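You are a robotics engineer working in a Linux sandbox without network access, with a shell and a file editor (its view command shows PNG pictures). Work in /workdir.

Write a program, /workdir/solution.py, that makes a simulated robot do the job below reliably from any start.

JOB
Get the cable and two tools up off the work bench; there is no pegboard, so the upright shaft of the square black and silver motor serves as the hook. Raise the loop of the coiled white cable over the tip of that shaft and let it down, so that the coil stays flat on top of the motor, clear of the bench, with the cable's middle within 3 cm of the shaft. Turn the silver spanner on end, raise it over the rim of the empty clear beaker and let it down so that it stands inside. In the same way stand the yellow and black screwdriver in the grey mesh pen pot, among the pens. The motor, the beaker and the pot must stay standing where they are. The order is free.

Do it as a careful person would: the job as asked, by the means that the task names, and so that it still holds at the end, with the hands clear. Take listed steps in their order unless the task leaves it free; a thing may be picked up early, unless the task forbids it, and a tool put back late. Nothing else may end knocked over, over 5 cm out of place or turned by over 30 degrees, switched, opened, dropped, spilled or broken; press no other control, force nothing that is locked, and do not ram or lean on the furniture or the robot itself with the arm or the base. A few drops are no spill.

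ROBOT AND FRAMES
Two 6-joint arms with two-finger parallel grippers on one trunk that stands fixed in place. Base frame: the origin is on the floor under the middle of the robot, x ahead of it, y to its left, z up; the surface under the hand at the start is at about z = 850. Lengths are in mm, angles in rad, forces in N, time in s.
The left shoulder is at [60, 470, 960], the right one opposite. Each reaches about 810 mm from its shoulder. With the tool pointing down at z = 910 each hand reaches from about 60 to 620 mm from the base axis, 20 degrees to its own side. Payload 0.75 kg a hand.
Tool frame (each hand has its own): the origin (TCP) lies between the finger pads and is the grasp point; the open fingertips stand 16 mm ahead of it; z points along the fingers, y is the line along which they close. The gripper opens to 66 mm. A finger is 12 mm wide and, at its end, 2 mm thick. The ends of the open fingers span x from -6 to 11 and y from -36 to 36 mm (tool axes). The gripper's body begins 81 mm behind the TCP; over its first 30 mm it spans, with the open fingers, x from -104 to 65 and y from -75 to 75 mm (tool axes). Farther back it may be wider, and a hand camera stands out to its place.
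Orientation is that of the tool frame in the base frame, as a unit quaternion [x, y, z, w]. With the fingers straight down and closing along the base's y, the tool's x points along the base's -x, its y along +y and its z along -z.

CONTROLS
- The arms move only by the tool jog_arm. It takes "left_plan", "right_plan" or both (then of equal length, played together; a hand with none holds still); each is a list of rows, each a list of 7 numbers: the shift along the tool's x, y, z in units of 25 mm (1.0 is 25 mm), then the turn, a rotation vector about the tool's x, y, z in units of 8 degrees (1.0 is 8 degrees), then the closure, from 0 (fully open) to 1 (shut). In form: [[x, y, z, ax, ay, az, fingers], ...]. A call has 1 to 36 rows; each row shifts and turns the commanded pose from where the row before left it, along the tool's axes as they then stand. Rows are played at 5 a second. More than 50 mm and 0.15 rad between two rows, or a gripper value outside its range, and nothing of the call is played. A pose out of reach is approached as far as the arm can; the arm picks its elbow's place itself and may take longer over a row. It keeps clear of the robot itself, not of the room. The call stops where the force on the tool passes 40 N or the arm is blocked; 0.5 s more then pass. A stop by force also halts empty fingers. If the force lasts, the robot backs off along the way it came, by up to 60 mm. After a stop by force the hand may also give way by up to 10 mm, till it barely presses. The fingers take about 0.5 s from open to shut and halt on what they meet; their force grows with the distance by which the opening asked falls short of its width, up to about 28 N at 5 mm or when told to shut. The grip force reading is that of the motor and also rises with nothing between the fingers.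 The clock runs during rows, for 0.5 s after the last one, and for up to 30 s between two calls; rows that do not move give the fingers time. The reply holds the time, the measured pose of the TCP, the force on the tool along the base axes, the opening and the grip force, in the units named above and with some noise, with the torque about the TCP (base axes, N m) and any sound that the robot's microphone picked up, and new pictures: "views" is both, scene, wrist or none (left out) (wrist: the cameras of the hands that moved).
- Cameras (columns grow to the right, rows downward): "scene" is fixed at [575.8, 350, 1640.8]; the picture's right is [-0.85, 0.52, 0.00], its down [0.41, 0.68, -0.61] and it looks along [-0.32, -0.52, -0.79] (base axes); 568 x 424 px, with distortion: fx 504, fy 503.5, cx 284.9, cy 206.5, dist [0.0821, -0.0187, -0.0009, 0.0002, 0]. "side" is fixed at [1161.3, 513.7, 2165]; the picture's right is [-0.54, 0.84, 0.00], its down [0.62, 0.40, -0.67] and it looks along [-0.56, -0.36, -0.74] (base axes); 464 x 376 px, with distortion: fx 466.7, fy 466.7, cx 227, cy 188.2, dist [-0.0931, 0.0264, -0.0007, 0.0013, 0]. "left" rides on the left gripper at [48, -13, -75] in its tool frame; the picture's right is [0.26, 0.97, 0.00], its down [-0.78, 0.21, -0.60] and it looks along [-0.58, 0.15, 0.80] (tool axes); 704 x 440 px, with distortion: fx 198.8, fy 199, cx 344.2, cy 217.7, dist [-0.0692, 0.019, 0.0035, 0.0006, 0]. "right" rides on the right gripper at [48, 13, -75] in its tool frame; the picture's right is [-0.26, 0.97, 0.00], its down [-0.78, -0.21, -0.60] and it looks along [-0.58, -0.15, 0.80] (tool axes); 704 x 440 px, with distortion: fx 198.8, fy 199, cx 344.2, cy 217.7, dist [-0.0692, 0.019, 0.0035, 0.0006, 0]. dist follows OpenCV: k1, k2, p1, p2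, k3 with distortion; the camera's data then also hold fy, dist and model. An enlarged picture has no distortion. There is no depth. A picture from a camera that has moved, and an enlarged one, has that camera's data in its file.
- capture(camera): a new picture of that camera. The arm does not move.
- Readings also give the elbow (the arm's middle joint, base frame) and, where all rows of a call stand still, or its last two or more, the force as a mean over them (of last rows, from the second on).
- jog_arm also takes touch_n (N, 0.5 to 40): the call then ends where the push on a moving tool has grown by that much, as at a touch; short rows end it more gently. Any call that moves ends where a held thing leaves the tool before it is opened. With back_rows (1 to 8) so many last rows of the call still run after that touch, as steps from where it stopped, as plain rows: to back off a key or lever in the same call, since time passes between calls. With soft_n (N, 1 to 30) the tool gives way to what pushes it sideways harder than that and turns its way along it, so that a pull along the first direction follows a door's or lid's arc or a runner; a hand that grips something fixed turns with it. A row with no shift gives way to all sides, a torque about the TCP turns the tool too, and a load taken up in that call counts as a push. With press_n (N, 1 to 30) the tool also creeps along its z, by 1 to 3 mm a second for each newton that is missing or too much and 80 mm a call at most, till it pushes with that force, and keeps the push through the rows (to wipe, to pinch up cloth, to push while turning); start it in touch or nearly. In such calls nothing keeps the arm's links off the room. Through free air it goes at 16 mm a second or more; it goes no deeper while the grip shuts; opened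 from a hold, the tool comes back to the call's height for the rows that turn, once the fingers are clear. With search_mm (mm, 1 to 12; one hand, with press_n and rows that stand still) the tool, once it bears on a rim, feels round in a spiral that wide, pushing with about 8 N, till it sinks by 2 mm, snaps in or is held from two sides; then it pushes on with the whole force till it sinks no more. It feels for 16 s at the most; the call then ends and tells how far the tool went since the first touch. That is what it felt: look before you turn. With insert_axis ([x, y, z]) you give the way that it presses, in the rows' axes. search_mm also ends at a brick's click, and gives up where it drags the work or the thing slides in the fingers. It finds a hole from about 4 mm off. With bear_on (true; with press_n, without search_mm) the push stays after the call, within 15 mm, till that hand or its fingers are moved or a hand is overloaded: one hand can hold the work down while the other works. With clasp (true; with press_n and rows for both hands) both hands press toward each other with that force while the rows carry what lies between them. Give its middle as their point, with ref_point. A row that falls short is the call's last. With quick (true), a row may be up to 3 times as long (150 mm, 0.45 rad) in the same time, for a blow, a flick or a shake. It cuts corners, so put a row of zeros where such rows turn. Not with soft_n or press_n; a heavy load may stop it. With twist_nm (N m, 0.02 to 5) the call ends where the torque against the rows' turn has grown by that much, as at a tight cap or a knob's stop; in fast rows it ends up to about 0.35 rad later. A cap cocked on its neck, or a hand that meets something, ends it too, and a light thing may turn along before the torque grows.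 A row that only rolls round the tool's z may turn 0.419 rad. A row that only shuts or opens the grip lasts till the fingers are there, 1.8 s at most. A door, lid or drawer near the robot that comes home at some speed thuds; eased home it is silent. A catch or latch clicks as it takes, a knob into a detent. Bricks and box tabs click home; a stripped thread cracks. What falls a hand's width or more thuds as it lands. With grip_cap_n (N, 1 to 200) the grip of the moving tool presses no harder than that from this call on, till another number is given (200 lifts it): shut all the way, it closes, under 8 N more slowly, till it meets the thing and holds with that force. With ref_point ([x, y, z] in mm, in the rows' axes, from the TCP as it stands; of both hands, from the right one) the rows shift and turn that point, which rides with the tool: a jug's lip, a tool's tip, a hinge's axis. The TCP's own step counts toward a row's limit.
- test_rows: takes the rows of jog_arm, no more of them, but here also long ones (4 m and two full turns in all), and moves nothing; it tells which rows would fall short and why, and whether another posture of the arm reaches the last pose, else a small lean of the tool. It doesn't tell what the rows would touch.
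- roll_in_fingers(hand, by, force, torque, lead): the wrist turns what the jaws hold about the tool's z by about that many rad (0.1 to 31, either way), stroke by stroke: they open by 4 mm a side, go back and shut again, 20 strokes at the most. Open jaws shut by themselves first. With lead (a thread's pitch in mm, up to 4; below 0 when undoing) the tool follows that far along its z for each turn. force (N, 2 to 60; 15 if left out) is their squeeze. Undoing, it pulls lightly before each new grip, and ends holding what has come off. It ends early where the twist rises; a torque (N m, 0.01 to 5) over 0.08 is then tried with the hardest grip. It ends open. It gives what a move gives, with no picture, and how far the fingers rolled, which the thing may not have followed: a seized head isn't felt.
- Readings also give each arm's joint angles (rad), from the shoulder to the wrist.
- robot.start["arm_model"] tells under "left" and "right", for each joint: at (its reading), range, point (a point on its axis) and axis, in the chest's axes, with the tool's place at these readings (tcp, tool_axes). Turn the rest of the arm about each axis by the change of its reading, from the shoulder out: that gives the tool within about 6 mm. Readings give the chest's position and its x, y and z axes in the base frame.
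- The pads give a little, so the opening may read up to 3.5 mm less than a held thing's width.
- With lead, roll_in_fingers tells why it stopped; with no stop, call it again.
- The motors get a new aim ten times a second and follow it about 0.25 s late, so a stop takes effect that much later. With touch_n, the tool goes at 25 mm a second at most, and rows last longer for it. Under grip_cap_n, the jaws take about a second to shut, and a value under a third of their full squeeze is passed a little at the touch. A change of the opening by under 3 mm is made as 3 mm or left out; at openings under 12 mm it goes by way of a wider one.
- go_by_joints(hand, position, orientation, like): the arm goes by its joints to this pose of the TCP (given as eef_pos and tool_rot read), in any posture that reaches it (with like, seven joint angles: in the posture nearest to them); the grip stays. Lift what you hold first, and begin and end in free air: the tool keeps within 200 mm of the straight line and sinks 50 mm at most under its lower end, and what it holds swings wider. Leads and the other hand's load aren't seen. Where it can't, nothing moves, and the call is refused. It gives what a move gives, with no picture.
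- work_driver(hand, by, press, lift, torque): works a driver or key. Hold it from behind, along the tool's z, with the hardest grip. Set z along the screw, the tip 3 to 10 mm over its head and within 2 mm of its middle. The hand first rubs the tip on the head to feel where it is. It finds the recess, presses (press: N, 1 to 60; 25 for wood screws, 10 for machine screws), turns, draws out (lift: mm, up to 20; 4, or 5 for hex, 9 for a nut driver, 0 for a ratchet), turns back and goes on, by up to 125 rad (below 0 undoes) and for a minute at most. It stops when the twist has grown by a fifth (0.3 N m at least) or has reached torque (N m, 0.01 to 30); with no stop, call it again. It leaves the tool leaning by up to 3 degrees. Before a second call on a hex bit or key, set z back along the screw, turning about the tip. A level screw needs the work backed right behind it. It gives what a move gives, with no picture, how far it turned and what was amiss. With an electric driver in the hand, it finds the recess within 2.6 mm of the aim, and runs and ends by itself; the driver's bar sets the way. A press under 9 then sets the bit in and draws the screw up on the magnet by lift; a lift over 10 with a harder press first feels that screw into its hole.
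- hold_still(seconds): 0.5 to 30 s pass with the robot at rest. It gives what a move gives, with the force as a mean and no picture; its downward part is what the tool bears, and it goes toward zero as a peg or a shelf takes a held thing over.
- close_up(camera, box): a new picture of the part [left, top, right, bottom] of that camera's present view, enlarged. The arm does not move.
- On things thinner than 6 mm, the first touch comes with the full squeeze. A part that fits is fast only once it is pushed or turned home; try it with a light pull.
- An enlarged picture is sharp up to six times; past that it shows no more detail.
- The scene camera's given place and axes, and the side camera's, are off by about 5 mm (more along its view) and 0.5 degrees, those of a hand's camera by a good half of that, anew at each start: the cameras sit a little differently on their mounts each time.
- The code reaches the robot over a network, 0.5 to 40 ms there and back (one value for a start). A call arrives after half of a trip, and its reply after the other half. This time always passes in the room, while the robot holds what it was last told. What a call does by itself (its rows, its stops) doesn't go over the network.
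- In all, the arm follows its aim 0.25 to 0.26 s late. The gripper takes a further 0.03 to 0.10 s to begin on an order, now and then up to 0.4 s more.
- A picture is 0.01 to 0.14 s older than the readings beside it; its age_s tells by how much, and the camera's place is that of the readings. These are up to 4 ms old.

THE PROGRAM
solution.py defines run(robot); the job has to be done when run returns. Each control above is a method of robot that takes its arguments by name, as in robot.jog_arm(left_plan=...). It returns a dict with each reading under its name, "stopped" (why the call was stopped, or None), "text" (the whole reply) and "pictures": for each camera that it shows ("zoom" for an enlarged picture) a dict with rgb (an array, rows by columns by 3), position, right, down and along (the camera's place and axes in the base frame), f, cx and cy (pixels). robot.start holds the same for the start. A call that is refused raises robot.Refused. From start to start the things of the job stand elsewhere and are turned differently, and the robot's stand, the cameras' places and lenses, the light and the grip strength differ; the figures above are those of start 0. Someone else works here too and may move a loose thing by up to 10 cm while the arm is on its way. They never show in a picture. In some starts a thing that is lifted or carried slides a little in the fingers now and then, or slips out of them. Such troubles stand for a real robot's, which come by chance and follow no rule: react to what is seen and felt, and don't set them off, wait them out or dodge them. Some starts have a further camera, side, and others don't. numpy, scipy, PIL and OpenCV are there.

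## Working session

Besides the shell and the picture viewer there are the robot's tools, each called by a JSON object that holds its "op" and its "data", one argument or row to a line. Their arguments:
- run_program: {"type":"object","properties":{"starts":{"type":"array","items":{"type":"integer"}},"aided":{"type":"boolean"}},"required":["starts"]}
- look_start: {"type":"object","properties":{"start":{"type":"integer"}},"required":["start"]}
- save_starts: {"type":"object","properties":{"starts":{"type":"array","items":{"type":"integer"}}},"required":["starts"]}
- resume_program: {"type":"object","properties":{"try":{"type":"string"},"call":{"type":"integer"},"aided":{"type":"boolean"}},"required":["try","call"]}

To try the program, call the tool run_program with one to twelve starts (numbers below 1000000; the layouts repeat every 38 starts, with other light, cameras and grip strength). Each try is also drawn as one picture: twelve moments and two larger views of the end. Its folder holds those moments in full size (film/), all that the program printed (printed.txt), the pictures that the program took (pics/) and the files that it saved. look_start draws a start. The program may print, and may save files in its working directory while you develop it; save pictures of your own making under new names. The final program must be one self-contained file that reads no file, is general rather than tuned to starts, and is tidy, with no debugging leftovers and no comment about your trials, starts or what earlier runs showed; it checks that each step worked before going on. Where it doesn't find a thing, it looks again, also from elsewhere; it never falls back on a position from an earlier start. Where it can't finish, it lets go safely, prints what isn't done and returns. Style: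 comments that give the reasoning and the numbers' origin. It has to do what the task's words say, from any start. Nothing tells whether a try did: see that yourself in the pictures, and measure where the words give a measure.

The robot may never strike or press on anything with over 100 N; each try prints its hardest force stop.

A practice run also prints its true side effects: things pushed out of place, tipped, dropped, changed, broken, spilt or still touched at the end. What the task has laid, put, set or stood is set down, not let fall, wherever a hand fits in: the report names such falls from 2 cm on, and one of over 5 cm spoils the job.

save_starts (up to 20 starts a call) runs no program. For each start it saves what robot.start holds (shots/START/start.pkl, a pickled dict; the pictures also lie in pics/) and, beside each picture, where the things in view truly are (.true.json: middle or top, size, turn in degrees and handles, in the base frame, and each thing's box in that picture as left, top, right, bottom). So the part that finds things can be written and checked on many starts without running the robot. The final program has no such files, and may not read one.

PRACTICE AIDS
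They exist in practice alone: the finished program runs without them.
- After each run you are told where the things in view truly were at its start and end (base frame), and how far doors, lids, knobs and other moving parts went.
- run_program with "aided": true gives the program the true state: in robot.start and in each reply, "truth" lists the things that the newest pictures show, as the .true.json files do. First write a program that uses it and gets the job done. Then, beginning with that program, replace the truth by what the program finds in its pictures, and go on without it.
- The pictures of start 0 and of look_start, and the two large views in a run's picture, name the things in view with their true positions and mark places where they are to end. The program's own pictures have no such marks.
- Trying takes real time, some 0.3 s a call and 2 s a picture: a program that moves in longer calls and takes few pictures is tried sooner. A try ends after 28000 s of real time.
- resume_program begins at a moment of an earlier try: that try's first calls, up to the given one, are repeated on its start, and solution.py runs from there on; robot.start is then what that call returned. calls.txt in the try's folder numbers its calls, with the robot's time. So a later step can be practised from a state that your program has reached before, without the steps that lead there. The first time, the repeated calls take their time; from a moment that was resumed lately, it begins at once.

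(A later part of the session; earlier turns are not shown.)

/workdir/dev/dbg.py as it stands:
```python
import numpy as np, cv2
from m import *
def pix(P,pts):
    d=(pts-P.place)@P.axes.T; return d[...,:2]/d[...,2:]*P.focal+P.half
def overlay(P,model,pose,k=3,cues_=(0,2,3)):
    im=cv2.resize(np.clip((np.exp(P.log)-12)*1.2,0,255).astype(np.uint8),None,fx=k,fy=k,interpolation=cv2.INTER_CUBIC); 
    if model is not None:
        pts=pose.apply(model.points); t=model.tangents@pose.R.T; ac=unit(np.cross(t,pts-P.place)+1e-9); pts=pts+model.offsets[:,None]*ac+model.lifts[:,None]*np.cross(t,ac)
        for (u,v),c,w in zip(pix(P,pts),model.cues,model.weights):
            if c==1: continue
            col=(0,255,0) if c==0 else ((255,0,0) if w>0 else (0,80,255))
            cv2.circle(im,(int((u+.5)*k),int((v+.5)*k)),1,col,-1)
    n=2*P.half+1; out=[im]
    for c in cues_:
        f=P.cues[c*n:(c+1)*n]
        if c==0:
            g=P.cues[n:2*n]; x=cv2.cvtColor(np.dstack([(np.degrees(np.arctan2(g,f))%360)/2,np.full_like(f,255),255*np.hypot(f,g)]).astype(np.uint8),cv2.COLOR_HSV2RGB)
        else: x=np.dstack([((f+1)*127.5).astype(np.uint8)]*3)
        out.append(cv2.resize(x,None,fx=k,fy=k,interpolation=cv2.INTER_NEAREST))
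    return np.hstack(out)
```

```bash
cd /workdir/dev; cat src/e_job.py src/logger.py; cat mk.sh; ls
```

```text
SURE = {"motor": 0.6, "cable": 0.62, "pot": 0.42, "screwdriver": 0.72, "spanner": 0.6, "beaker": 0.47}
EXPECTED = 0.12
SURE_NEAR = {"cable": 0.62, "spanner": 0.33, "screwdriver": 0.6}
SURE_HAND = 0.3
SURE_HELD = {"cable": 0.45, "spanner": 0.5, "screwdriver": 0.5}
SURE_PLACED = {"cable": 0.45, "spanner": 0.45, "screwdriver": 0.5}
AREA_MIDDLE, AREA_SPANS = np.array([420.0, 0.0, BENCH]), (216, 576)
ORDER = ("cable", "spanner", "screwdriver")
ATTEMPTS = 9


def note(*words):
    pass


def discs(centre, *sizes):
    return np.array([centre + radius * level(a) + height * UP for radius, height in sizes for a in np.arange(12) * np.pi / 6])


class Camera:
    def __init__(self, robot, name):
        self.robot, self.name = robot, name
        self.whole = View(robot.start["pictures"][name])
        self.skews = {}
        self.backdrops = {}

    def skew(self, name=None):
        return self.skews.get(name, np.median(list(self.skews.values()) or [np.zeros(3)], 0))

    def frame(self, points):
        pixels = self.whole.project(points + self.skew())
        pixels = np.clip(pixels[pixels[:, 0] > -1e4], 0, self.whole.size).astype(int)
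        if len(pixels) > 1 and np.ptp(pixels, axis=0).min() > 20:
            return [*pixels.min(0).tolist(), *pixels.max(0).tolist()]

    def picture(self, box=None):
        if box:
            return self.robot.close_up(camera=self.name, box=box)["pictures"]["zoom"]
        return self.robot.capture(camera=self.name)["pictures"][self.name]


@dataclass
class Load:
    name: str
    arm: Arm
    held: Pose
    origin: Pose
    offset: np.ndarray

    @property
    def pose(self):
        return self.arm.pose @ self.held


class Job:
    def __init__(self, robot):
        self.robot = robot
        self.arms = [Arm(robot, side) for side in ("left", "right")]
        self.cameras = [Camera(robot, name) for name in ("scene", "side") if name in robot.start["pictures"]]
        self.eyes = [camera.whole.place for camera in self.cameras]
        self.things = {}
        self.placed = {}
        self.load = None
        self.tried = {name: [] for name in TARGET}

    def view(self, camera, picture, target=None, shown=None, erased=()):
        hidden = [solid + camera.skew(target) for arm in self.arms if arm is not shown for solid in arm.solids()]
        return View(picture, hidden, erased)

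    def wrist_patch(self, arm, centre, radius):
        picture = self.robot.capture(camera=arm.side)["pictures"][arm.side]
        view = View({**picture, "position": picture["position"] + arm.offset}, arm.solids()[:4])
        return Patch(view, centre, radius)

    def locate(self, name, patches, centre, spans, refine=True):
        known, model = self.things.get(name), MODELS[name]
        guesses = [known] if known else []
        centre = np.array([*centre[:2], BENCH + REST.get(name, 0)])
        for camera, patch in patches.items():
            found = search(patch, model, centre + camera.skew(name), spans)[:2]
            guesses += [pose.shifted(-camera.skew(name)) for score, pose in found if score > SURE[name] - 0.05]
        options = []
        for guess in guesses:
            support, sightings = EXPECTED * (guess is known), {}
            for camera, patch in patches.items():
                window = 8 if guess is known and name in camera.skews else 25 if camera.skews else 45
                twist = (0, 0, 0.1 if model.period else 0)
                score, pose = fit([patch], model, guess.shifted(camera.skew(name)), (window, window, 0), twist)
                visible = share(patch, model, pose)
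                note("locate", name, camera.name, guess is known, score, visible, pose)
                support += score - SURE[name] * visible
                if score > (max(visible, 0.4) * (SURE[name] - EXPECTED) if guess is known else SURE[name]):
                    sightings[camera] = pose
            if sightings:
                options.append((support, guess, sightings))
        if not options:
            return False
        _, guess, sightings = max(options, key=lambda option: option[0])
        if refine or guess is not known:
            place = np.mean([pose.p - camera.skew(name) for camera, pose in sightings.items()], 0)
            self.things[name] = Pose(place, next(iter(sightings.values())).R)
            for camera, pose in sightings.items():
                camera.skews[name] = pose.p - place
        return True

    def survey(self, pictures=None):
        patches = {camera: Patch(self.view(camera, pictures[camera.name] if pictures else camera.picture()),
                                 AREA_MIDDLE + 40 * UP, 700) for camera in self.cameras}
        finished = [*self.placed, *(TARGET[name] for name in self.placed)]
        return [name for name in SURE if name not in finished
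                and (name in self.things and self.locate(name, patches, self.things[name].p, (110, 110))
                     or self.locate(name, patches, AREA_MIDDLE, AREA_SPANS))]

    def hunt(self, name):
        for y in (0, -350, 350):
            spot = AREA_MIDDLE + (0, y, 0)
            views = {camera: self.view(camera, camera.picture(camera.frame(discs(spot, (300, 0))))) for camera in self.cameras}
            if self.locate(name, {camera: Patch(view, spot, 400) for camera, view in views.items()}, spot, (216, 216)):
                return
        for arm, y in itertools.product(self.arms, (60, 330)):
            spot = np.array([400, np.sign(arm.shoulder[1]) * y, BENCH + REST.get(name, 0)])
            self.travel(arm, lookout(arm, pointing(bearing(spot - arm.shoulder), 0.5), spot))
            if name in self.survey():
                return self.park()
            found = search(self.wrist_patch(arm, spot, 400), MODELS[name], spot, (216, 216))
            self.park()
            if found and found[0][0] > SURE[name]:
                self.things[name] = found[0][1]
                return
        raise Setback(f"the {name} is nowhere to be seen")

    def surroundings(self, name):
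        top = HOVER[name] + LENGTH.get(name, MOTOR_H) + 25
        centre = self.things[TARGET[name]].p
        return centre + top / 3 * UP, discs(centre, (150, 0), (160, 95), (110, top))

    def take_backdrops(self, name):
        target, patches = TARGET[name], {}
        centre, points = self.surroundings(name)
        for camera in self.cameras:
            balls = load_balls(name, self.things[name].shifted(camera.skew(name)))
            ghost = [discs(ball[:3], (ball[3] + 12, 0), (ball[3], ball[3])) for ball in balls]
            box = camera.frame(points)
            picture = camera.picture(box)
            camera.backdrops[name] = box, self.view(camera, picture, erased=ghost)
            patches[camera] = Patch(self.view(camera, picture), centre, 280)
        if not self.locate(target, patches, self.things[target].p, (110, 110)):
            raise Setback(f"a closer look does not show the {target}")

    def room(self, arm, *without):
        stood = [TARGET[name] for name in self.placed if name in LENGTH]
        return Room(self.things, stood, self.arms, arm, without)

    def travel(self, arm, goal):
        opening = max(arm.opening, OPEN * (1 - arm.closure))
        if self.load and self.load.arm is arm:
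            name, held = self.load.name, self.load.held
            droops = (0, 0.45, 0.9) if name in LENGTH else (0,)
            swayed = np.concatenate([load_balls(name, pivoted(name, held, droop)) for droop in droops])
            arm.glide(self.room(arm, name).way(goal, opening, load_balls(name, held), swayed), 22)
        else:
            arm.glide(self.room(arm).way(goal, opening), 35)
        arm.settle(goal)

    def rise(self, arm, height):
        if height - arm.pose.p[2] > 15:
            arm.glide([raised(arm, arm.pose, height - arm.pose.p[2])], 18)

    def park(self):
        for arm in self.arms:
            if np.linalg.norm(arm.pose.p - arm.offset - arm.parked.p) > 40:
                self.rise(arm, ABOVE_ALL)
                self.travel(arm, arm.parked.shifted(arm.offset))
            arm.correct(-arm.offset)

    def aim_by_wrist(self, arm, name):
        model, guess = MODELS[name], self.things[name]
        patch = self.wrist_patch(arm, guess.p, 220)
        score, seen = fit([patch], model, guess, (100, 100, 0), (0, 0, 0.3), doubt=0.1)
        note("hover", name, score, share(patch, model, seen), guess, seen, patch, arm.pose)
        if flat_distance(seen.p, guess.p) > 25 or score < max(share(patch, model, seen), 0.4) * SURE_NEAR[name]:
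            return False
        arm.correct(guess.p - seen.p)
        self.things[name] = Pose(guess.p, seen.R)
        return True

    def pick(self, name):
        def choose(arms, habit):
            return best_grasp([self.room(arm, name) for arm in arms], self.eyes, name, self.things[name],
                              self.things[TARGET[name]], self.tried[name], habit)

        arm, grip = choose(self.arms, 0.0)
        arm.closure = 1 - GRIP_OPENING[name] / OPEN
        self.travel(arm, lookout(arm, (self.things[name] @ grip).R, self.things[name].p))

        confirmed = name in self.survey()
        guess = self.things[name]
        patch = self.wrist_patch(arm, guess.p, 280)
        found = search(patch, MODELS[name], guess.p, (45, 45) if confirmed else (130, 130))
        note("lookout", name, confirmed, guess, found[:3], patch, arm.pose)
        if not found or found[0][0] < SURE_NEAR[name]:
            raise Setback(f"the hand's camera does not find the {name}")
        seen = found[0][1]
        self.things[name] = Pose(guess.p if confirmed else seen.p, seen.R)
        arm, grip = choose([arm], 1.0)
        arm.correct(self.things[name].p - seen.p)
        hover = (self.things[name] @ grip).shifted(50 * UP)
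        self.travel(arm, raised(arm, hover, 70))
        arm.move(hover)
        if not self.aim_by_wrist(arm, name):
            raise Setback(f"the {name} is no longer under the hand")

        self.tried[name].append((arm.side, grip))
        for _ in range(3):
            tool = self.things[name] @ grip
            arm.move(tool.shifted(20 * UP))
            short = arm.lower(tool)
            note("down", name, short, tool, arm.pose)
            if short > 14:
                raise Setback(f"the fingers met something above the {name}")
            arm.correct(-short * UP)
            if not self.aim_by_wrist(arm, name) or flat_distance((self.things[name] @ grip).p, arm.pose.p) < 8:
                break
            self.rise(arm, tool.p[2] + 20)
        self.load = Load(name, arm, arm.pose.inverse() @ self.things[name], arm.pose, arm.offset)
        arm.shut()
        note("shut", name, arm.opening, arm.pose)
        if not HELD_WIDTH[name][0] < arm.opening < HELD_WIDTH[name][1]:
            arm.set_fingers(GRIP_OPENING[name])
            raise Setback(f"the fingers did not close on the {name}")
        self.load.held = grip.inverse()
        if name == "spanner" and arm.opening < 8:
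            self.load.held = self.load.held @ Pose(8 * UP, turn((np.pi / 2, 0, 0)))

    def changes(self, camera, name, picture, shown=None):
        target = TARGET[name]
        patch = Patch(self.view(camera, picture, target, shown), self.surroundings(name)[0], 280, camera.backdrops[name][1])
        patch.place = patch.place - camera.skew(target)
        return patch

    def sight(self, load, resting):
        name, arm, target, model = load.name, load.arm, TARGET[load.name], RAISED[load.name]
        pictures = {camera: camera.picture(camera.backdrops[name][0]) for camera in self.cameras}
        cameras = [camera for camera in self.cameras if target in camera.skews]
        if name in LENGTH:
            patches = [self.changes(camera, name, pictures[camera], arm) for camera in cameras]
            patches = [patch for patch in patches if patch.share(arm.pose.apply(arm.shape(arm.opening)[0])) > 0.5]
            if not patches:
                return False
            score, astray = find_hand(patches, arm.pose.p, arm.solids(), 16 * (len(patches) > 1 and not resting))
            note("hand", name, score, astray, len(patches), patches, resting, arm.pose)
            if score < SURE_HAND:
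                return False
            arm.correct(astray)
        plain = {camera: Patch(self.view(camera, picture), self.surroundings(name)[0], 280) for camera, picture in pictures.items()}
        if not self.locate(target, plain, self.things[target].p, (110, 110), False):
            return False
        patches = [self.changes(camera, name, pictures[camera]) for camera in cameras]
        patches = [patch for patch in patches if share(patch, model, load.pose) > 0.4]
        if not patches:
            return False
        stereo = len(patches) > 1 and not resting
        if name in LENGTH:
            score, seen = find_held(patches, name, arm.pose, load.held, 6 * stereo)
        else:
            score, seen = fit(patches, model, load.pose, (32, 32, 20 * stereo), (0.18, 0.18, 0.3), 4.0)
        visible = sum(share(patch, model, seen) for patch in patches)
        note("sight", name, score, visible, len(patches), load.pose, seen, self.things[target], patches, resting, arm.pose)
        if score < SURE_HELD[name] * max(visible, 0.4):
            return False
        if name == "cable":
            arm.correct(((seen @ load.held.inverse()).p - arm.pose.p) * (1, 1, 0))
        load.held = arm.pose.inverse() @ seen
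        return True

    def well_placed(self, load):
        target = self.things[TARGET[load.name]].p
        if load.name == "cable":
            return flat_distance(load.pose.p, target) < 18 and flat_distance(load.pose.apply((RING_TO_MIDDLE, 0, 0)), target) < 22
        tip = load.pose.apply(tool_ends(load.name, load.held)[0])
        return flat_distance(tip, target) < 33 and tip[2] < BENCH + 45

    def place(self, load):
        name, arm = load.name, load.arm
        shun, aimed = [], False
        self.rise(arm, arm.pose.p[2] + 130)
        arm.correct(-arm.offset)
        for _ in range(10):
            if not arm.holds():
                raise Setback("it slipped out of the fingers")
            placing = best_placing(self.room(arm, name), self.eyes, name, load.held, self.things[TARGET[name]], arm.pose,
                                   habit=3.0 if aimed else 0.15, shun=shun)
            if placing is None:
                raise Setback("the hand cannot bring it there")
            near = (flat_distance(arm.pose.p, placing.above.p) < 15
                    and np.linalg.norm(turn_between(arm.pose.R, placing.above.R)) < 0.14)
            self.travel(arm, placing.above)
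            if not (aimed and near):
                aimed = self.sight(load, False)
                if not aimed:
                    shun.append(placing.above.R)
                continue
            short = arm.lower(placing.down)
            note("lowered", name, short, placing.down, arm.pose)
            if abs(short) < 25:
                load.held = arm.pose.inverse() @ load.pose.shifted(-short * UP)
                self.sight(load, True)
                if arm.holds() and self.well_placed(load):
                    return self.let_go(load, placing)
            self.rise(arm, placing.above.p[2])
            aimed = False
        raise Setback("it could not be brought into place")

    def let_go(self, load, placing):
        arm = load.arm
        self.things[load.name] = load.pose
        self.placed[load.name] = load.held
        arm.set_fingers(LET_GO[load.name])
        arm.glide([arm.pose.shifted(placing.away.p - placing.down.p)], 10)
        self.rise(arm, arm.pose.p[2] + 90)

    def put_back(self):
        load = self.load
        if load and load.arm.holds():
            arm, name = load.arm, load.name
            if flat_distance(arm.pose.p, load.origin.p) > 40 or np.linalg.norm(turn_between(arm.pose.R, load.origin.R)) > 0.3:
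                self.rise(arm, BENCH + 80 + HOVER[name] * (1 + (name != "cable")))
                self.travel(arm, raised(arm, load.origin, 130))
            arm.correct(load.offset - arm.offset)
            arm.move(load.origin.shifted(40 * UP))
            arm.lower(load.origin)
            arm.set_fingers(GRIP_OPENING[name])
        self.load = None

    def in_place(self, name):
        target = TARGET[name]
        foot = self.things[target].p
        for camera in self.cameras:
            patch = self.changes(camera, name, camera.picture(camera.backdrops[name][0]))
            if name == "cable":
                score, pose = search(patch, RAISED[name], foot + (MOTOR_H + REST[name]) * UP, (24, 24))[0]
                good = flat_distance(pose.apply((RING_TO_MIDDLE, 0, 0)), foot) < 30
            else:
                score, pose = find_stood(patch, name, long_end(name, self.placed[name]), foot + FLOOR * UP)
                good = True
            note("in place", name, camera.name, score, good, pose, foot, patch, self.placed[name])
            if good and score > SURE_PLACED[name]:
                return True
        return False

    def attempt(self, name):
        seen = self.survey()
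        for wanted in (name, TARGET[name]):
            if wanted not in seen:
                self.hunt(wanted)
        self.take_backdrops(name)
        self.pick(name)
        self.place(self.load)

    def do(self):
        self.survey(self.robot.start["pictures"])
        attempts = dict.fromkeys(ORDER, 0)
        for _ in range(len(ORDER) * ATTEMPTS + 5):
            try:
                self.put_back()
                self.park()
                self.placed = {name: held for name, held in self.placed.items() if self.in_place(name)}
                left = [name for name in ORDER if name not in self.placed and attempts[name] < ATTEMPTS]
                if not left:
                    break
                name = min(left, key=lambda name: attempts[name] // 3)
                attempts[name] += 1
                self.attempt(name)
            except (Setback, self.robot.Refused) as trouble:
                print(f"Setback: {trouble}.")
        for name, target in TARGET.items():
            print(f"The {name} is in its place at the {target}." if name in self.placed else f"Not done: the {name} is not at the {target}.")


def run(robot):
    Job(robot).do()
#!/bin/bash
# usage: mk.sh [log|scene|final]
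cd /workdir/dev
for f in a_geom b_see c_arm d_plan e_job; do cat src/$f.py; echo; echo; done > ../solution.py
[ "$1" != final ] && cat logger.py >> ../solution.py
[ "$1" = scene ] && sed -i 's/^_SCENE_ONLY=False/_SCENE_ONLY=True/' ../solution.py
python -m py_compile ../solution.py && wc -l ../solution.py
aided.py
base0.py
cases.py
dbg.py
ed.py
evglob.py
exp1.py
exp2.py
fin.py
geo.py
hand.py
hov.py
inhand.py
ip.py
lg.py
logger.py
mk.sh
mod.py
plantest.py
rel.py
sfm.py
sg.py
sg2.py
src
src_old1
src_v9
sv.py
tc.py
td.py
tr.py
tune.py
util.pycat: src/logger.py: No such file or directory
```

```bash
cd /workdir/dev; cat logger.py lg.py fin.py rel.py td.py sv.py ip.py util.py ed.py plantest.py; cat /tmp/pt.py; ls /workdir /workdir/tries 2>/dev/null | head -80; df -h /workdir | tail -1
```

```text
import pickle as _pickle, time as _time, traceback as _tb
_SCENE_ONLY=False
_LOG=[]
_Patch=Patch
class Patch(_Patch):
    def __init__(s,view,centre,radius,earlier=None):
        _Patch.__init__(s,view,centre,radius,earlier); s.src=(view,centre.copy(),radius,earlier)
def _view(v):
    if v is None: return None
    if not hasattr(v,'packed'): v.packed=dict(vars(v),rgb=cv2.imencode('.png',v.rgb)[1],clear=cv2.imencode('.png',v.clear)[1])
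    return v.packed
def _plain(w):
    if isinstance(w,Patch): return dict(view=_view(w.src[0]),centre=w.src[1],radius=w.src[2],earlier=_view(w.src[3]),place=w.place.copy())
    if isinstance(w,Pose): return dict(p=w.p.copy(),R=w.R.copy())
    if isinstance(w,(list,tuple)): return [_plain(x) for x in w]
    return w
def note(*words): _LOG.append(dict(name='note',words=_plain(words)))
class _Logged:
    def __init__(s,robot):
        s.r=robot; s.n=0; s.start=dict(robot.start); s.Refused=robot.Refused
        s.keep('start',{},robot.start)
        if _SCENE_ONLY: s.start['pictures']={k:v for k,v in s.start['pictures'].items() if k!='side'}
        s.start.pop('truth',None)
    def keep(s,name,kw,R):
        d={k:v for k,v in R.items() if k not in('pictures',)}
        d['pictures']={c:{k:(v if k!='rgb' else cv2.imencode('.png',v)[1]) for k,v in p.items()} for c,p in R['pictures'].items()}
        _LOG.append(dict(n=s.n,name=name,kw=kw,R=d,wall=_time.time()))
    def __getattr__(s,name):
        def f(**kw):
            R=getattr(s.r,name)(**kw); s.n+=1; s.keep(name,kw,R); return R
        return f
_print=print
def print(*a): note('print',*a); _print(*a)
def run(robot):
    try: Job(_Logged(robot)).do()
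    except Exception: print(_tb.format_exc())
    finally: _pickle.dump(_LOG,open('log.pkl','wb'))
import pickle, numpy as np, cv2, sys
from util import *
from mod import NAMES
np.set_printoptions(suppress=True,precision=1,linewidth=220)
def loadlog(run):
    L=pickle.load(open(f'/workdir/runs/{run}/log.pkl','rb'))
    for e in L:
        if 'R' not in e: continue
        for c,p in e['R']['pictures'].items():
            p['rgb']=cv2.imdecode(p['rgb'],cv2.IMREAD_COLOR)
            for k in('position','right','down','along'): p[k]=np.array(p[k],float)
    return L
def fm(w):
    if isinstance(w,dict) and 'view' in w: return 'P'
    if isinstance(w,dict):
        R=w['R']; x=R[:,0]
        return '<%s az%d el%d>'%(' '.join('%.0f'%v for v in w['p']),np.degrees(np.arctan2(x[1],x[0])),np.degrees(np.arcsin(np.clip(x[2],-1,1))))
    if isinstance(w,list): return '['+' '.join(fm(x) for x in w)+']'
    if isinstance(w,(float,np.floating)): return '%.2f'%w
    return str(w)
def dump(run,a=0,b=10**6,locate=False,calls=True):
    n=0; T={}
    for e in loadlog(run):
        n=e.get('n',n)
        if 'R' in e:
            for t in e['R'].get('truth',[]):
                if t['name'] in NAMES and 'centre' in t: T[NAMES[t['name']]]=t
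        if not a<=n<=b: continue
        if e['name']=='note':
            w=e['words']
            if w[0]=='locate' and not locate: continue
            t=T.get(w[1]) if isinstance(w[1],str) else None
            print('     #',' '.join(fm(x) for x in w),'' if t is None else ' TRUE %s %d'%(np.array(t['centre']).round().astype(int),t['yaw']))
        elif not calls: continue
        elif e['name']=='jog_arm':
            s='left' if 'left_plan' in e['kw'] else 'right'; P=np.array(e['kw'][s+'_plan']); R=e['R']
            print(n,'t%.0f'%R['time'],s[0],len(P),'P' if 'press_n' in e['kw'] else '','d%.0f'%np.linalg.norm(P[:,:3].sum(0)*25),'c%.2f'%P[-1,6],np.array(R[s+'_eef_pos']),'w',R[s+'_gripper_width'],'F',np.array(R[s+'_contact_force']),(R['stopped'] or '')[:70])
        else: print(n,e['name'],*e['kw'].values())
if __name__=='__main__':
    a=sys.argv[2:]; dump(sys.argv[1],*map(int,a[:2]),locate='l' in a,calls='q' not in a)
from lg import *
import glob
for f in sorted(glob.glob(f'/workdir/runs/{sys.argv[1]}*/log.pkl')):
    L=[e for e in pickle.load(open(f,'rb')) if 'R' in e]; T={};T0={}
    for e in L:
        for t in e['R'].get('truth',[]):
            if t['name'] in NAMES and 'centre' in t: T[NAMES[t['name']]]=t; T0.setdefault(NAMES[t['name']],t)
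    d=lambda a,b: np.array(T[a]['centre'])-T[b]['centre']
    m=lambda a: np.linalg.norm(np.array(T[a]['centre'])-T0[a]['centre'])
    print('%-14s'%f.split('/')[-2],'calls %3d t%4d'%(len(L),max(e['R'].get('time',0) for e in L)),' '.join('%s r%2.0f z%3.0f t%3d |'%(a[:2],np.hypot(*d(a,b)[:2]),T[a]['centre'][2]-850,T[a]['tilt']) for a,b in(('cable','motor'),('spanner','beaker'),('screwdriver','pot'))),'moved %.0f %.0f %.0f'%(m('motor'),m('beaker'),m('pot')))
from lg import *
import glob
for f in sorted(glob.glob(f'/workdir/runs/{sys.argv[1]}*/log.pkl')):
    L=pickle.load(open(f,'rb')); T={}; out=[]; watch=0
    for e in L:
        for t in e.get('R',{}).get('truth',[]):
            if t['name'] in NAMES and 'centre' in t: T[NAMES[t['name']]]=t
        if e['name']=='note' and e['words'][0]=='lowered' and e['words'][1]==sys.argv[2]: watch=6; out.append('short %.0f'%e['words'][2]); ax=e['words'][3]['R'][:,2]; ax=ax[:2]/np.hypot(*ax[:2])
        if watch and 'R' in e and e['name']=='jog_arm' or watch==6:
            watch-=1; a=T[sys.argv[2]]; b=T['pot' if sys.argv[2]=='screwdriver' else 'beaker']; d=np.array(a['centre'])-b['centre']
            if watch>2: out.append('(f%.0f s%.0f z%.0f t%d)'%(d[:2]@ax,np.cross(ax,d[:2]),a['centre'][2]-850,a['tilt']))
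    print(f.split('/')[-2],*out)
from cases import *
for name in TARGET:
    out=[]
    for r in runs(sys.argv[1]):
        D={c['n']+1 for c in notes(r,'down')}; H=[c for c in notes(r,'hover') if c['w'][1]==name]; S=[c for c in notes(r,'shut')]
        for i,c in enumerate(H):
            if c['n'] not in D: continue
            w=c['w']; g,s=P_(w[4]),P_(w[5]); d=(s.p-g.p)@g.R; sh=[x for x in S if 0<x['n']-c['n']<3]
            moved=np.linalg.norm(true_mid(c,name)-true_mid(H[i-1],name))
            out.append('%s/%d %.2f/%.2f (%.0f %.0f)%s%s'%(r[9:],c['n'],w[2],w[3],d[0],d[1],' w%.0f'%sh[0]['w'][2] if sh else '',' M%.0f'%moved if moved>4 else ''))
    print(name,' | '.join(out))
from cases import *
ims=[];lab=[]
for a in sys.argv[1:]:
    r,ns=a.split(':'); ns=list(map(int,ns.split(',')))
    for kind in('sight','in place'):
      for c in notes(r,kind):
        if c['n'] not in ns: continue
        w=c['w']
        for d in (w[8] if kind=='sight' else [w[7]]):
            P=Pa_(d); pose=P_(w[6] if kind=='sight' else w[5]); im=overlay(P,(RAISED if kind=='sight' else STOOD)[w[1]],pose,2,(7,))
            n=2*P.half+1; m=cv2.resize((P.clear==0).astype(np.uint8),None,fx=2,fy=2)>0; m=np.hstack([m,m]); im[m]=im[m]//2+np.array([0,0,70],np.uint8)
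            u,v=(pix(P,pose.p)*2).astype(int); h=170; u=np.clip(u,h,2*n-h); v=np.clip(v,h,2*n-h)
            ims.append(np.hstack([im[v-h:v+h,u-h:u+h],im[v-h:v+h,2*n+u-h:2*n+u+h]])); lab.append('%s %d'%(r,c['n']))
montage(ims,2,'../tmp/a.png',lab)
from cases import *
ims=[];lab=[]
for r in runs(sys.argv[1]):
    seen=set()
    for c in notes(r,'in place'):
        w=c['w']
        if w[1]!=sys.argv[2] or w[2] in seen: continue
        seen.add(w[2]); P=Pa_(w[7]); s,pose=leaning(P,w[1],np.sign(tool_ends(w[1],P_(w[8]))[0,0]),w[6]+4*UP)
        im=overlay(P,STOOD[w[1]],pose,2,()); u,v=(2*pix(P,w[6]+100*UP)).astype(int); h=150
        ims.append(np.pad(im,((h,h),(h,h),(0,0)))[v:v+2*h,u:u+2*h]); lab.append('%s %s %.2f t%d'%(r[9:],w[2],s,c['T'][w[1]]['tilt']))
montage(ims,5,'../tmp/a.png',lab)
import pickle, json, numpy as np, cv2, glob, os
def load(s): return pickle.load(open(f'/workdir/shots/{s}/start.pkl','rb'))
def truth(s):
    T={}
    for f in sorted(glob.glob(f'/workdir/shots/{s}/pics/*.true.json')):
        for t in json.load(open(f))['things']:
            n=t['name']
            if 'top' in t: n+=' top'
            if n=='ballpoint pen':
                T.setdefault('pens',{})[tuple(t['centre'])]=t
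            else: T[n]=t
    return T
def montage(ims,cols,path=None,labels=None):
    h=max(i.shape[0] for i in ims); w=max(i.shape[1] for i in ims)
    rows=(len(ims)+cols-1)//cols
    M=np.zeros((rows*h,cols*w,3),np.uint8)
    for k,i in enumerate(ims):
        if i.ndim==2: i=np.dstack([i]*3)
        i=np.ascontiguousarray(i).copy()
        if labels is not None: cv2.putText(i,str(labels[k]),(3,14),cv2.FONT_HERSHEY_SIMPLEX,0.5,(0,255,0),1)
        M[k//cols*h:k//cols*h+i.shape[0],k%cols*w:k%cols*w+i.shape[1]]=i
    if path: cv2.imwrite(path,M[:,:,::-1])
    return M
from scipy.spatial.transform import Rotation as Rot
def proj(c,P):
    d=np.asarray(P,float)-c['position']; z=d@c['along']; x=d@c['right']/z; y=d@c['down']/z
    if 'dist' in c:
        k1,k2,p1,p2,k3=c['dist']; r2=x*x+y*y; g=1+k1*r2+k2*r2*r2+k3*r2**3
        x,y=x*g+2*p1*x*y+p2*(r2+2*x*x), y*g+p1*(r2+2*y*y)+2*p2*x*y
    return np.stack([c['cx']+c['f']*x,c['cy']+c.get('fy',c['f'])*y],-1)
def corners(t):
    s=np.array(t['size'])/2; R=Rot.from_euler('z',t['yaw'],degrees=True)
    return R.apply([[a*s[0],b*s[1],c*s[2]] for a in (-1,1) for b in (-1,1) for c in (-1,1)])+t['centre']
def sub(f,a,b,n=1):
    s=open(f'/workdir/dev/src/{f}.py').read(); assert s.count(a)>=1,(f,a); open(f'/workdir/dev/src/{f}.py','w').write(s.replace(a,b) if n==0 else s.replace(a,b,n))
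def between(f,a,b,new):
    s=open(f'/workdir/dev/src/{f}.py').read(); i=s.index(a); j=s.index(b,i) if b else len(s); open(f'/workdir/dev/src/{f}.py','w').write(s[:i]+new+s[j:])
import os; os.environ['OPENBLAS_NUM_THREADS']='1'
import time,sys,types,multiprocessing as mp
from util import *
from mod import *
build('a_geom','b_see','c_arm','d_plan','e_job'); from m import *
def lying(x,y,z,yaw): return Pose(np.array([x,y,z],float),rot_z(yaw))
def things_of(T):
    th={}
    def P(n,z,off=0,dy=0):
        t=T[n]; y=np.radians(t['yaw']); return lying(t['centre'][0]+off*np.cos(y),t['centre'][1]+off*np.sin(y),z,y+dy)
    th['cable']=P('coiled cable',856,-21.5); th['motor']=P('servo motor',850); th['spanner']=P('spanner',854,0,np.pi); th['screwdriver']=P('cross screwdriver',865)
    if 'lab beaker' in T: th['beaker']=P('lab beaker',850,2)
    th['pot']=P('pen pot',850); pen=np.array(list(T['pens'])[0]); th['pot'].R=rot_z(bearing(pen-th['pot'].p))
    return th
View.share=lambda self,points:(cv2.remap(self.clear,self.project(points).astype(np.float32)[None],None,cv2.INTER_NEAREST)>0).mean()
ORD=[{'c':'cable','p':'spanner','s':'screwdriver'}[c] for c in sys.argv[3]]
def one(a):
    s,ncam=a
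    S=load(s); J=Job(types.SimpleNamespace(start=S)); J.things=th=things_of(truth(s)); J.cameras=J.cameras[:ncam]
    eyes=[c.whole.place for c in J.cameras]; out=[]
    for a in J.arms:
        try: J.room(a).way(a.parked,OPEN)
        except Setback as e: out.append('PARK '+a.side)
        a.pose=a.aim=a.parked
    vis=[]
    for c in J.cameras:
        V=View(S['pictures'][c.name],[x for a in J.arms for x in a.solids()])
        vis+=['%s/%s %.1f'%(n,c.name,V.share(p.apply(MODELS[n].outline))) for n,p in th.items() if V.share(p.apply(MODELS[n].outline))<.9]
    for n in ORD:
        if TARGET[n] not in th: continue
        t0=time.time(); st='grasp'
        try:
            arm,grip=best_grasp([J.room(a,n) for a in J.arms],eyes,n,th[n],th[TARGET[n]],[]); t1=time.time()-t0
            tool=th[n]@grip; held=grip.inverse(); room=J.room(arm,n); st='lookout'
            lk=lookout(arm,tool.R,th[n].p); st='way0'; J.room(arm).way(lk,GRIP_OPENING[n]); arm.pose=lk
            st='way1'; J.room(arm).way(raised(arm,tool.shifted(50*UP),70),GRIP_OPENING[n])
            arm.pose=top=raised(arm,tool,130); st='placing'
            pl=best_placing(room,eyes,n,held,th[TARGET[n]],arm.pose); st='way2'
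            load_=load_balls(n,held); w=room.way(pl.above,20,load_,np.concatenate([load_balls(n,pivoted(n,held,d)) for d in ((0,.45,.9) if n in LENGTH else (0,))])); g=min(room.gap(p,20,load_) for p in w)
            tg=th[TARGET[n]]; sh=[]
            for pose in (pl.above,pl.down):
                arm.pose=pose; q=[]
                for c in J.cameras:
                    V=View(S['pictures'][c.name],[x for a in J.arms for x in a.solids()])
                    q.append((V.share((pose@held).apply(MODELS[n].outline)),V.share(tg.apply(MODELS[TARGET[n]].outline))))
                sh.append('%d,%d'%tuple(9.9*np.array(max(q,key=min))))
            out.append('%s %s c%4.1f g%2d/%2d/%2d s%.2f'%(n[:2],arm.side[0],pl.cost,room.gap(tool,GRIP_OPENING[n]),g,room.gap(pl.down,LET_GO[n]),min(arm.slack(p) for p in (tool,pl.above,pl.down))))
            th[n]=pl.down@held; J.placed[n]=held; arm.pose=raised(arm,pl.away,90); st='park'; J.room(arm).way(arm.parked,LET_GO[n])
        except Setback as e: out.append('%s FAIL %s %s'%(n,st,e))
        for a in J.arms: a.pose=a.parked
    return '%2d '%s+' | '.join(out)+' '+' '.join(vis)
if __name__=='__main__':
    with mp.Pool(2) as p:
        for r in p.imap(one,[(s,int(sys.argv[1])) for s in eval(sys.argv[2])]): print(r,flush=True)
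import re,sys,numpy as np
for f in sys.argv[1:]:
    t=open(f).read(); print(f,[l[:3]+x for l in t.split('\n') for x in re.findall(r'\w+ FAIL \w+|PARK \w+',l)])
    for n in('ca','sp','sc'):
        A=np.array([[float(v) for v in m] for m in re.findall(n+r' \w c *([\d.]+) g *(-?\d+)/ *(-?\d+)/ *(-?\d+) s([\d.]+)',t)])
        print('  ',n,'cost mean %.1f max %.1f'%(A[:,0].mean(),A[:,0].max()),'pick gap',np.sort(A[:,1])[:8],'way',np.sort(A[:,2])[:3],'down',np.sort(A[:,3])[:8],'slack',np.sort(A[:,4])[:4])
/workdir:
__pycache__
dev
pics
runs
shots
solution.py
start0
tmp
/dev/vda        252G  4.0G   78G   5% /
```

```bash
cd /workdir/dev; cat cases.py mod.py; python fin.py 011; python rel.py 011 screwdriver; python rel.py 011 spanner; python lg.py 011_start32 100 200 q
```

```text
import os; os.environ['OPENBLAS_NUM_THREADS']='1'
from lg import *
from mod import *
build('a_geom','b_see','c_arm','d_plan','e_job'); from m import *
import m as M_
from dbg import *
import glob
cv2.setNumThreads(1)
def P_(w): return Pose(w['p'],w['R'])
def V_(d):
    if d is None: return None
    v=View.__new__(View); v.__dict__.update(d); v.rgb=cv2.imdecode(d['rgb'],cv2.IMREAD_COLOR); v.clear=cv2.imdecode(d['clear'],0); return v
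def Pa_(d,plain=False,centre=None,radius=None):
    p=Patch(V_(d['view']),d['centre'] if centre is None else centre,radius or d['radius'],None if plain else V_(d['earlier'])); p.place=d['place']; return p
def notes(run,kind):
    f=f'/workdir/tmp/notes_{run}.pkl'
    if not os.path.exists(f):
        out=[]; T={}
        for e in pickle.load(open(f'/workdir/runs/{run}/log.pkl','rb')):
            if 'R' in e:
                n=e['n']
                for t in e['R'].get('truth',[]):
                    if t['name'] in NAMES and 'centre' in t: T[NAMES[t['name']]]=dict(t,n=n)
                if 'left_gripper_width' in e['R']: W={s:(e['R'][s+'_gripper_width'],np.array(e['R'][s+'_eef_pos']),np.array(e['R'][s+'_tool_rot'])) for s in('left','right')}
            elif e['words'][0]!='locate': out.append(dict(run=run,n=n,w=e['words'],T=dict(T),W=W))
        pickle.dump(out,open(f,'wb'))
    return [c for c in pickle.load(open(f,'rb')) if c['w'][0]==kind]
def runs(pat): return sorted((r.split('/')[-2] for p in pat.split(',') for r in glob.glob(f'/workdir/runs/{p}*/log.pkl')),key=lambda r:(r[:3],int(r.split('start')[1])))
def true_mid(c,name): return np.array(c['T'][name]['centre'])
def true_axis(c,name):
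    t=c['T'][name]
    if name=='screwdriver': return unit(np.array(t['centre'])-t['handles'][0])
import types,sys,os
def build(*parts):
    m=types.ModuleType('m'); sys.modules['m']=m
    src=''.join(open(f'/workdir/dev/src/{f}.py').read()+'\n\n' for f in parts)
    open('/workdir/tmp/_m%d.py'%os.getpid(),'w').write(src); exec(compile(src,'/workdir/tmp/_m%d.py'%os.getpid(),'exec'),m.__dict__); return m
NAMES={'coiled cable':'cable','servo motor':'motor','spanner':'spanner','cross screwdriver':'screwdriver','lab beaker':'beaker','pen pot':'pot'}
011_start10    calls 168 t 318 ca r10 z 77 t  0 | sp r20 z 80 t 58 | sc r32 z104 t 49 | moved 0 1 0
011_start12    calls 147 t 259 ca r 9 z 77 t  0 | sp r18 z 80 t 58 | sc r32 z104 t 45 | moved 0 0 0
011_start14    calls 118 t 223 ca r 7 z 77 t  0 | sp r17 z 79 t 57 | sc r30 z106 t 78 | moved 0 1 0
011_start2     calls 219 t 376 ca r18 z 77 t  0 | sp r14 z 81 t 89 | sc r32 z105 t 82 | moved 0 0 0
011_start22    calls 156 t 273 ca r10 z 77 t  0 | sp r19 z 79 t 57 | sc r32 z103 t 53 | moved 0 1 0
011_start26    calls 155 t 272 ca r 6 z 77 t  0 | sp r18 z 80 t 58 | sc r32 z104 t 45 | moved 0 0 0
011_start31    calls 144 t 247 ca r12 z 77 t  0 | sp r19 z 80 t 58 | sc r32 z104 t 44 | moved 0 0 0
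011_start32    calls 256 t 376 ca r10 z 77 t  0 | sp r96 z  4 t  1 | sc r32 z106 t 81 | moved 0 12 0
011_start34    calls 146 t 274 ca r 9 z 77 t  0 | sp r18 z 79 t 58 | sc r32 z104 t 46 | moved 0 1 0
011_start36    calls 217 t 393 ca r11 z 77 t  0 | sp r21 z 80 t 58 | sc r34 z102 t 75 | moved 0 0 0
011_start4     calls 201 t 352 ca r 7 z 77 t  0 | sp r20 z 79 t 58 | sc r32 z104 t 44 | moved 0 0 4
011_start5     calls 143 t 271 ca r12 z 77 t  0 | sp r19 z 80 t 58 | sc r32 z104 t 44 | moved 0 0 0
011_start10 short 5 (f26 s-1 z106 t80) (f32 s6 z104 t49) (f32 s6 z104 t49)
011_start12 short 9 (f20 s-11 z106 t78) (f29 s-15 z104 t45) (f29 s-15 z104 t45)
011_start14 short 5 (f24 s17 z106 t79) (f25 s17 z106 t78) (f25 s17 z106 t78)
011_start2 short 5 (f23 s-18 z106 t82) (f21 s-24 z105 t82) (f21 s-24 z105 t82)
011_start22 short 9 (f23 s-16 z106 t80) (f27 s-17 z103 t53) (f27 s-17 z103 t53)
011_start26 short 11 (f21 s17 z106 t78) (f26 s19 z104 t45) (f26 s19 z104 t45)
011_start31 short 6 (f22 s14 z105 t77) (f27 s17 z104 t44) (f27 s17 z104 t44)
011_start32 short -1 (f27 s-15 z106 t81) (f27 s-17 z106 t81) (f27 s-17 z106 t81)
011_start34 short 11 (f15 s10 z106 t78) (f28 s16 z104 t46) (f28 s16 z104 t46)
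011_start36 short 11 (f19 s-1 z106 t83) (f33 s9 z102 t75) (f33 s9 z102 t75)
011_start4 short 9 (f17 s-19 z105 t79) (f25 s-21 z104 t44) (f25 s-21 z104 t44)
011_start5 short 6 (f22 s-18 z105 t79) (f27 s-17 z104 t44) (f27 s-17 z104 t44)
011_start10 short -7 (f23 s6 z91 t84) (f20 s1 z80 t58) (f20 s1 z80 t58)
011_start12 short 4 (f24 s2 z90 t81) (f18 s1 z80 t58) (f18 s1 z80 t58)
011_start14 short -3 (f22 s-1 z90 t82) (f17 s-4 z79 t57) (f17 s-4 z79 t57)
011_start2 short -5 (f21 s12 z89 t96) (f13 s11 z82 t91) (f7 s12 z81 t89)
011_start22 short -16 (f24 s3 z91 t85) (f15 s-11 z79 t57) (f15 s-11 z79 t57)
011_start26 short 0 (f21 s-4 z90 t82) (f17 s-4 z80 t58) (f17 s-4 z80 t58)
011_start31 short -2 (f23 s-1 z90 t83) (f18 s6 z80 t58) (f18 s6 z80 t58)
011_start32 short 3 (f6 s-5 z91 t89) (f3 s-4 z193 t87) (f20 s-3 z249 t104) short -27 (f31 s-4 z108 t118) (f31 s-1 z245 t114) (f30 s-2 z261 t114)
011_start34 short 2 (f20 s-3 z91 t83) (f17 s8 z79 t58) (f17 s8 z79 t58)
011_start36 short 5 (f23 s-4 z91 t84) (f21 s-3 z80 t58) (f21 s-3 z80 t58)
011_start4 short 11 (f21 s2 z90 t81) (f20 s-0 z79 t58) (f20 s-0 z79 t58)
011_start5 short 1 (f22 s5 z90 t82) (f19 s-1 z80 t58) (f19 s-1 z80 t58)
     # lookout spanner True <300 -227 854 az-84 el0> [[0.79 <320 -222 854 az-81 el0>] [0.56 <325 -224 854 az-85 el0>] [0.51 <312 -226 854 az-73 el0>]] P <298 -195 1025 az-84 el9>  TRUE [ 307 -223  854] 97
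     # hover spanner 0.40 0.76 <300 -227 854 az-81 el0> <294 -222 854 az-79 el0> P <295 -189 916 az-81 el10>  TRUE [ 307 -223  854] 97
     # down spanner -0.33 <293 -190 867 az-79 el9> <294 -190 866 az-79 el9>  TRUE [ 307 -223  854] 97
     # hover spanner 0.28 0.66 <300 -227 854 az-79 el0> <296 -225 854 az-78 el0> P <294 -190 867 az-79 el9>  TRUE [ 307 -223  854] 97
     # shut spanner 13.80 <298 -192 866 az-80 el10>  TRUE [ 310 -222  854] 97
     # hand spanner 0.52 [  8 -18   0] 1 [P] False <405 -288 1110 az148 el-71>  TRUE [ 416 -308 1065] -26
     # sight spanner 0.72 0.87 1 <419 -310 1072 az147 el-81> <423 -315 1082 az152 el-85> <392 -283 850 az0 el0> [P] False <413 -306 1110 az148 el-71>  TRUE [ 416 -308 1065] -26
     # hand spanner 0.49 [ 2 -2  0] 1 [P] False <400 -288 1095 az151 el-69>  TRUE [ 401 -289 1049] -20
     # sight spanner 0.70 0.81 1 <412 -298 1065 az159 el-82> <413 -297 1056 az172 el-76> <392 -283 850 az0 el0> [P] False <402 -290 1095 az151 el-69>  TRUE [ 401 -289 1049] -20
     # lowered spanner 3.48 <395 -286 977 az133 el-73> <396 -281 980 az129 el-73>  TRUE [ 401 -283  941] -107
     # hand spanner 0.48 [-2 -2  0] 1 [P] True <396 -281 980 az129 el-73>  TRUE [ 401 -283  941] -107
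     # sight spanner 0.65 1.00 1 <410 -290 939 az141 el-82> <393 -288 926 az154 el-65> <392 -283 850 az0 el0> [P] True <394 -283 980 az129 el-73>  TRUE [ 401 -283  941] -107
     # hand spanner 0.63 [0 0 0] 1 [P] False <397 -282 1124 az51 el-82>  TRUE [ 414 -286 1087] 171
     # sight spanner 0.54 1.00 1 <409 -293 1072 az147 el-82> <402 -291 1052 az156 el-72> <392 -283 850 az0 el0> [P] False <397 -282 1124 az51 el-82>  TRUE [ 414 -286 1087] 171
     # hand spanner 0.57 [0 0 0] 1 [P] False <394 -279 1137 az12 el-75>  TRUE [ 417 -286 1105] 166
     # sight spanner 0.72 1.00 1 <411 -292 1068 az152 el-81> <406 -289 1067 az153 el-77> <392 -283 850 az0 el0> [P] False <394 -279 1137 az12 el-75>  TRUE [ 417 -286 1105] 166
     # lowered spanner -26.65 <393 -281 1008 az4 el-71> <393 -279 981 az2 el-71>  TRUE [ 414 -287  958] 164
     # hand spanner 0.55 [2 0 0] 1 [P] False <394 -279 1139 az3 el-71>  TRUE [ 414 -285 1111] 168
     # sight spanner 0.70 1.00 1 <413 -291 1071 az151 el-82> <410 -289 1080 az153 el-72> <392 -283 850 az0 el0> [P] False <396 -279 1139 az3 el-71>  TRUE [ 414 -285 1111] 168
     # print Setback: the hand cannot bring it there. 
     # in place cable scene 0.71 True <400 -116 926 az-110 el0> [ 395.5 -125.6  850. ] P <-3 -30 12 az-44 el-11>  TRUE [ 399 -131  927] -111
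     # print Setback: no hand can take it from where it lies. 
     # in place cable scene 0.71 True <400 -116 926 az-110 el0> [ 395.5 -125.6  850. ] P <-3 -30 12 az-44 el-11>  TRUE [ 399 -131  927] -111
     # lookout screwdriver True <303 189 865 az177 el0> [[0.97 <308 182 865 az176 el0>] [0.92 <306 181 865 az176 el0>] [0.47 <325 185 865 az-13 el0>]] P <303 189 1025 az177 el0>  TRUE [304 196 865] 176
     # hover screwdriver 0.56 0.43 <303 189 865 az176 el0> <304 192 865 az177 el0> P <376 185 915 az177 el0>  TRUE [304 196 865] 176
     # down screwdriver 0.80 <374 186 866 az177 el0> <373 186 867 az177 el0>  TRUE [304 196 865] 176
     # hover screwdriver 0.42 0.38 <303 189 865 az177 el0> <301 188 865 az179 el0> P <373 186 866 az177 el0>  TRUE [304 196 865] 176
     # shut screwdriver 30.40 <375 186 866 az177 el0>  TRUE [304 196 865] 174
     # hand screwdriver 0.59 [  0 -10  -4] 2 [P P] False <391 -29 1186 az57 el-82>  TRUE [ 399  -23 1109] 28
     # sight screwdriver 1.37 1.75 2 <396 -32 1112 az57 el-82> <394 -30 1114 az2 el-82> <411 4 850 az66 el0> [P P] False <391 -39 1182 az57 el-82>  TRUE [ 399  -23 1109] 28
     # hand screwdriver 0.57 [-2  0  0] 2 [P P] False <417 -43 1176 az104 el-74>  TRUE [ 415  -14 1102] 93
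     # sight screwdriver 1.38 1.75 2 <408 -25 1110 az94 el-81> <409 -22 1107 az85 el-82> <411 4 850 az66 el0> [P P] False <415 -43 1176 az104 el-74>  TRUE [ 415  -14 1102] 93/workdir/dev/rel.py:11: DeprecationWarning: Arrays of 2-dimensional vectors are deprecated. Use arrays of 3-dimensional vectors instead. (deprecated in NumPy 2.0)
  if watch>2: out.append('(f%.0f s%.0f z%.0f t%d)'%(d[:2]@ax,np.cross(ax,d[:2]),a['centre'][2]-850,a['tilt']))
/workdir/dev/rel.py:11: DeprecationWarning: Arrays of 2-dimensional vectors are deprecated. Use arrays of 3-dimensional vectors instead. (deprecated in NumPy 2.0)
  if watch>2: out.append('(f%.0f s%.0f z%.0f t%d)'%(d[:2]@ax,np.cross(ax,d[:2]),a['centre'][2]-850,a['tilt']))
```

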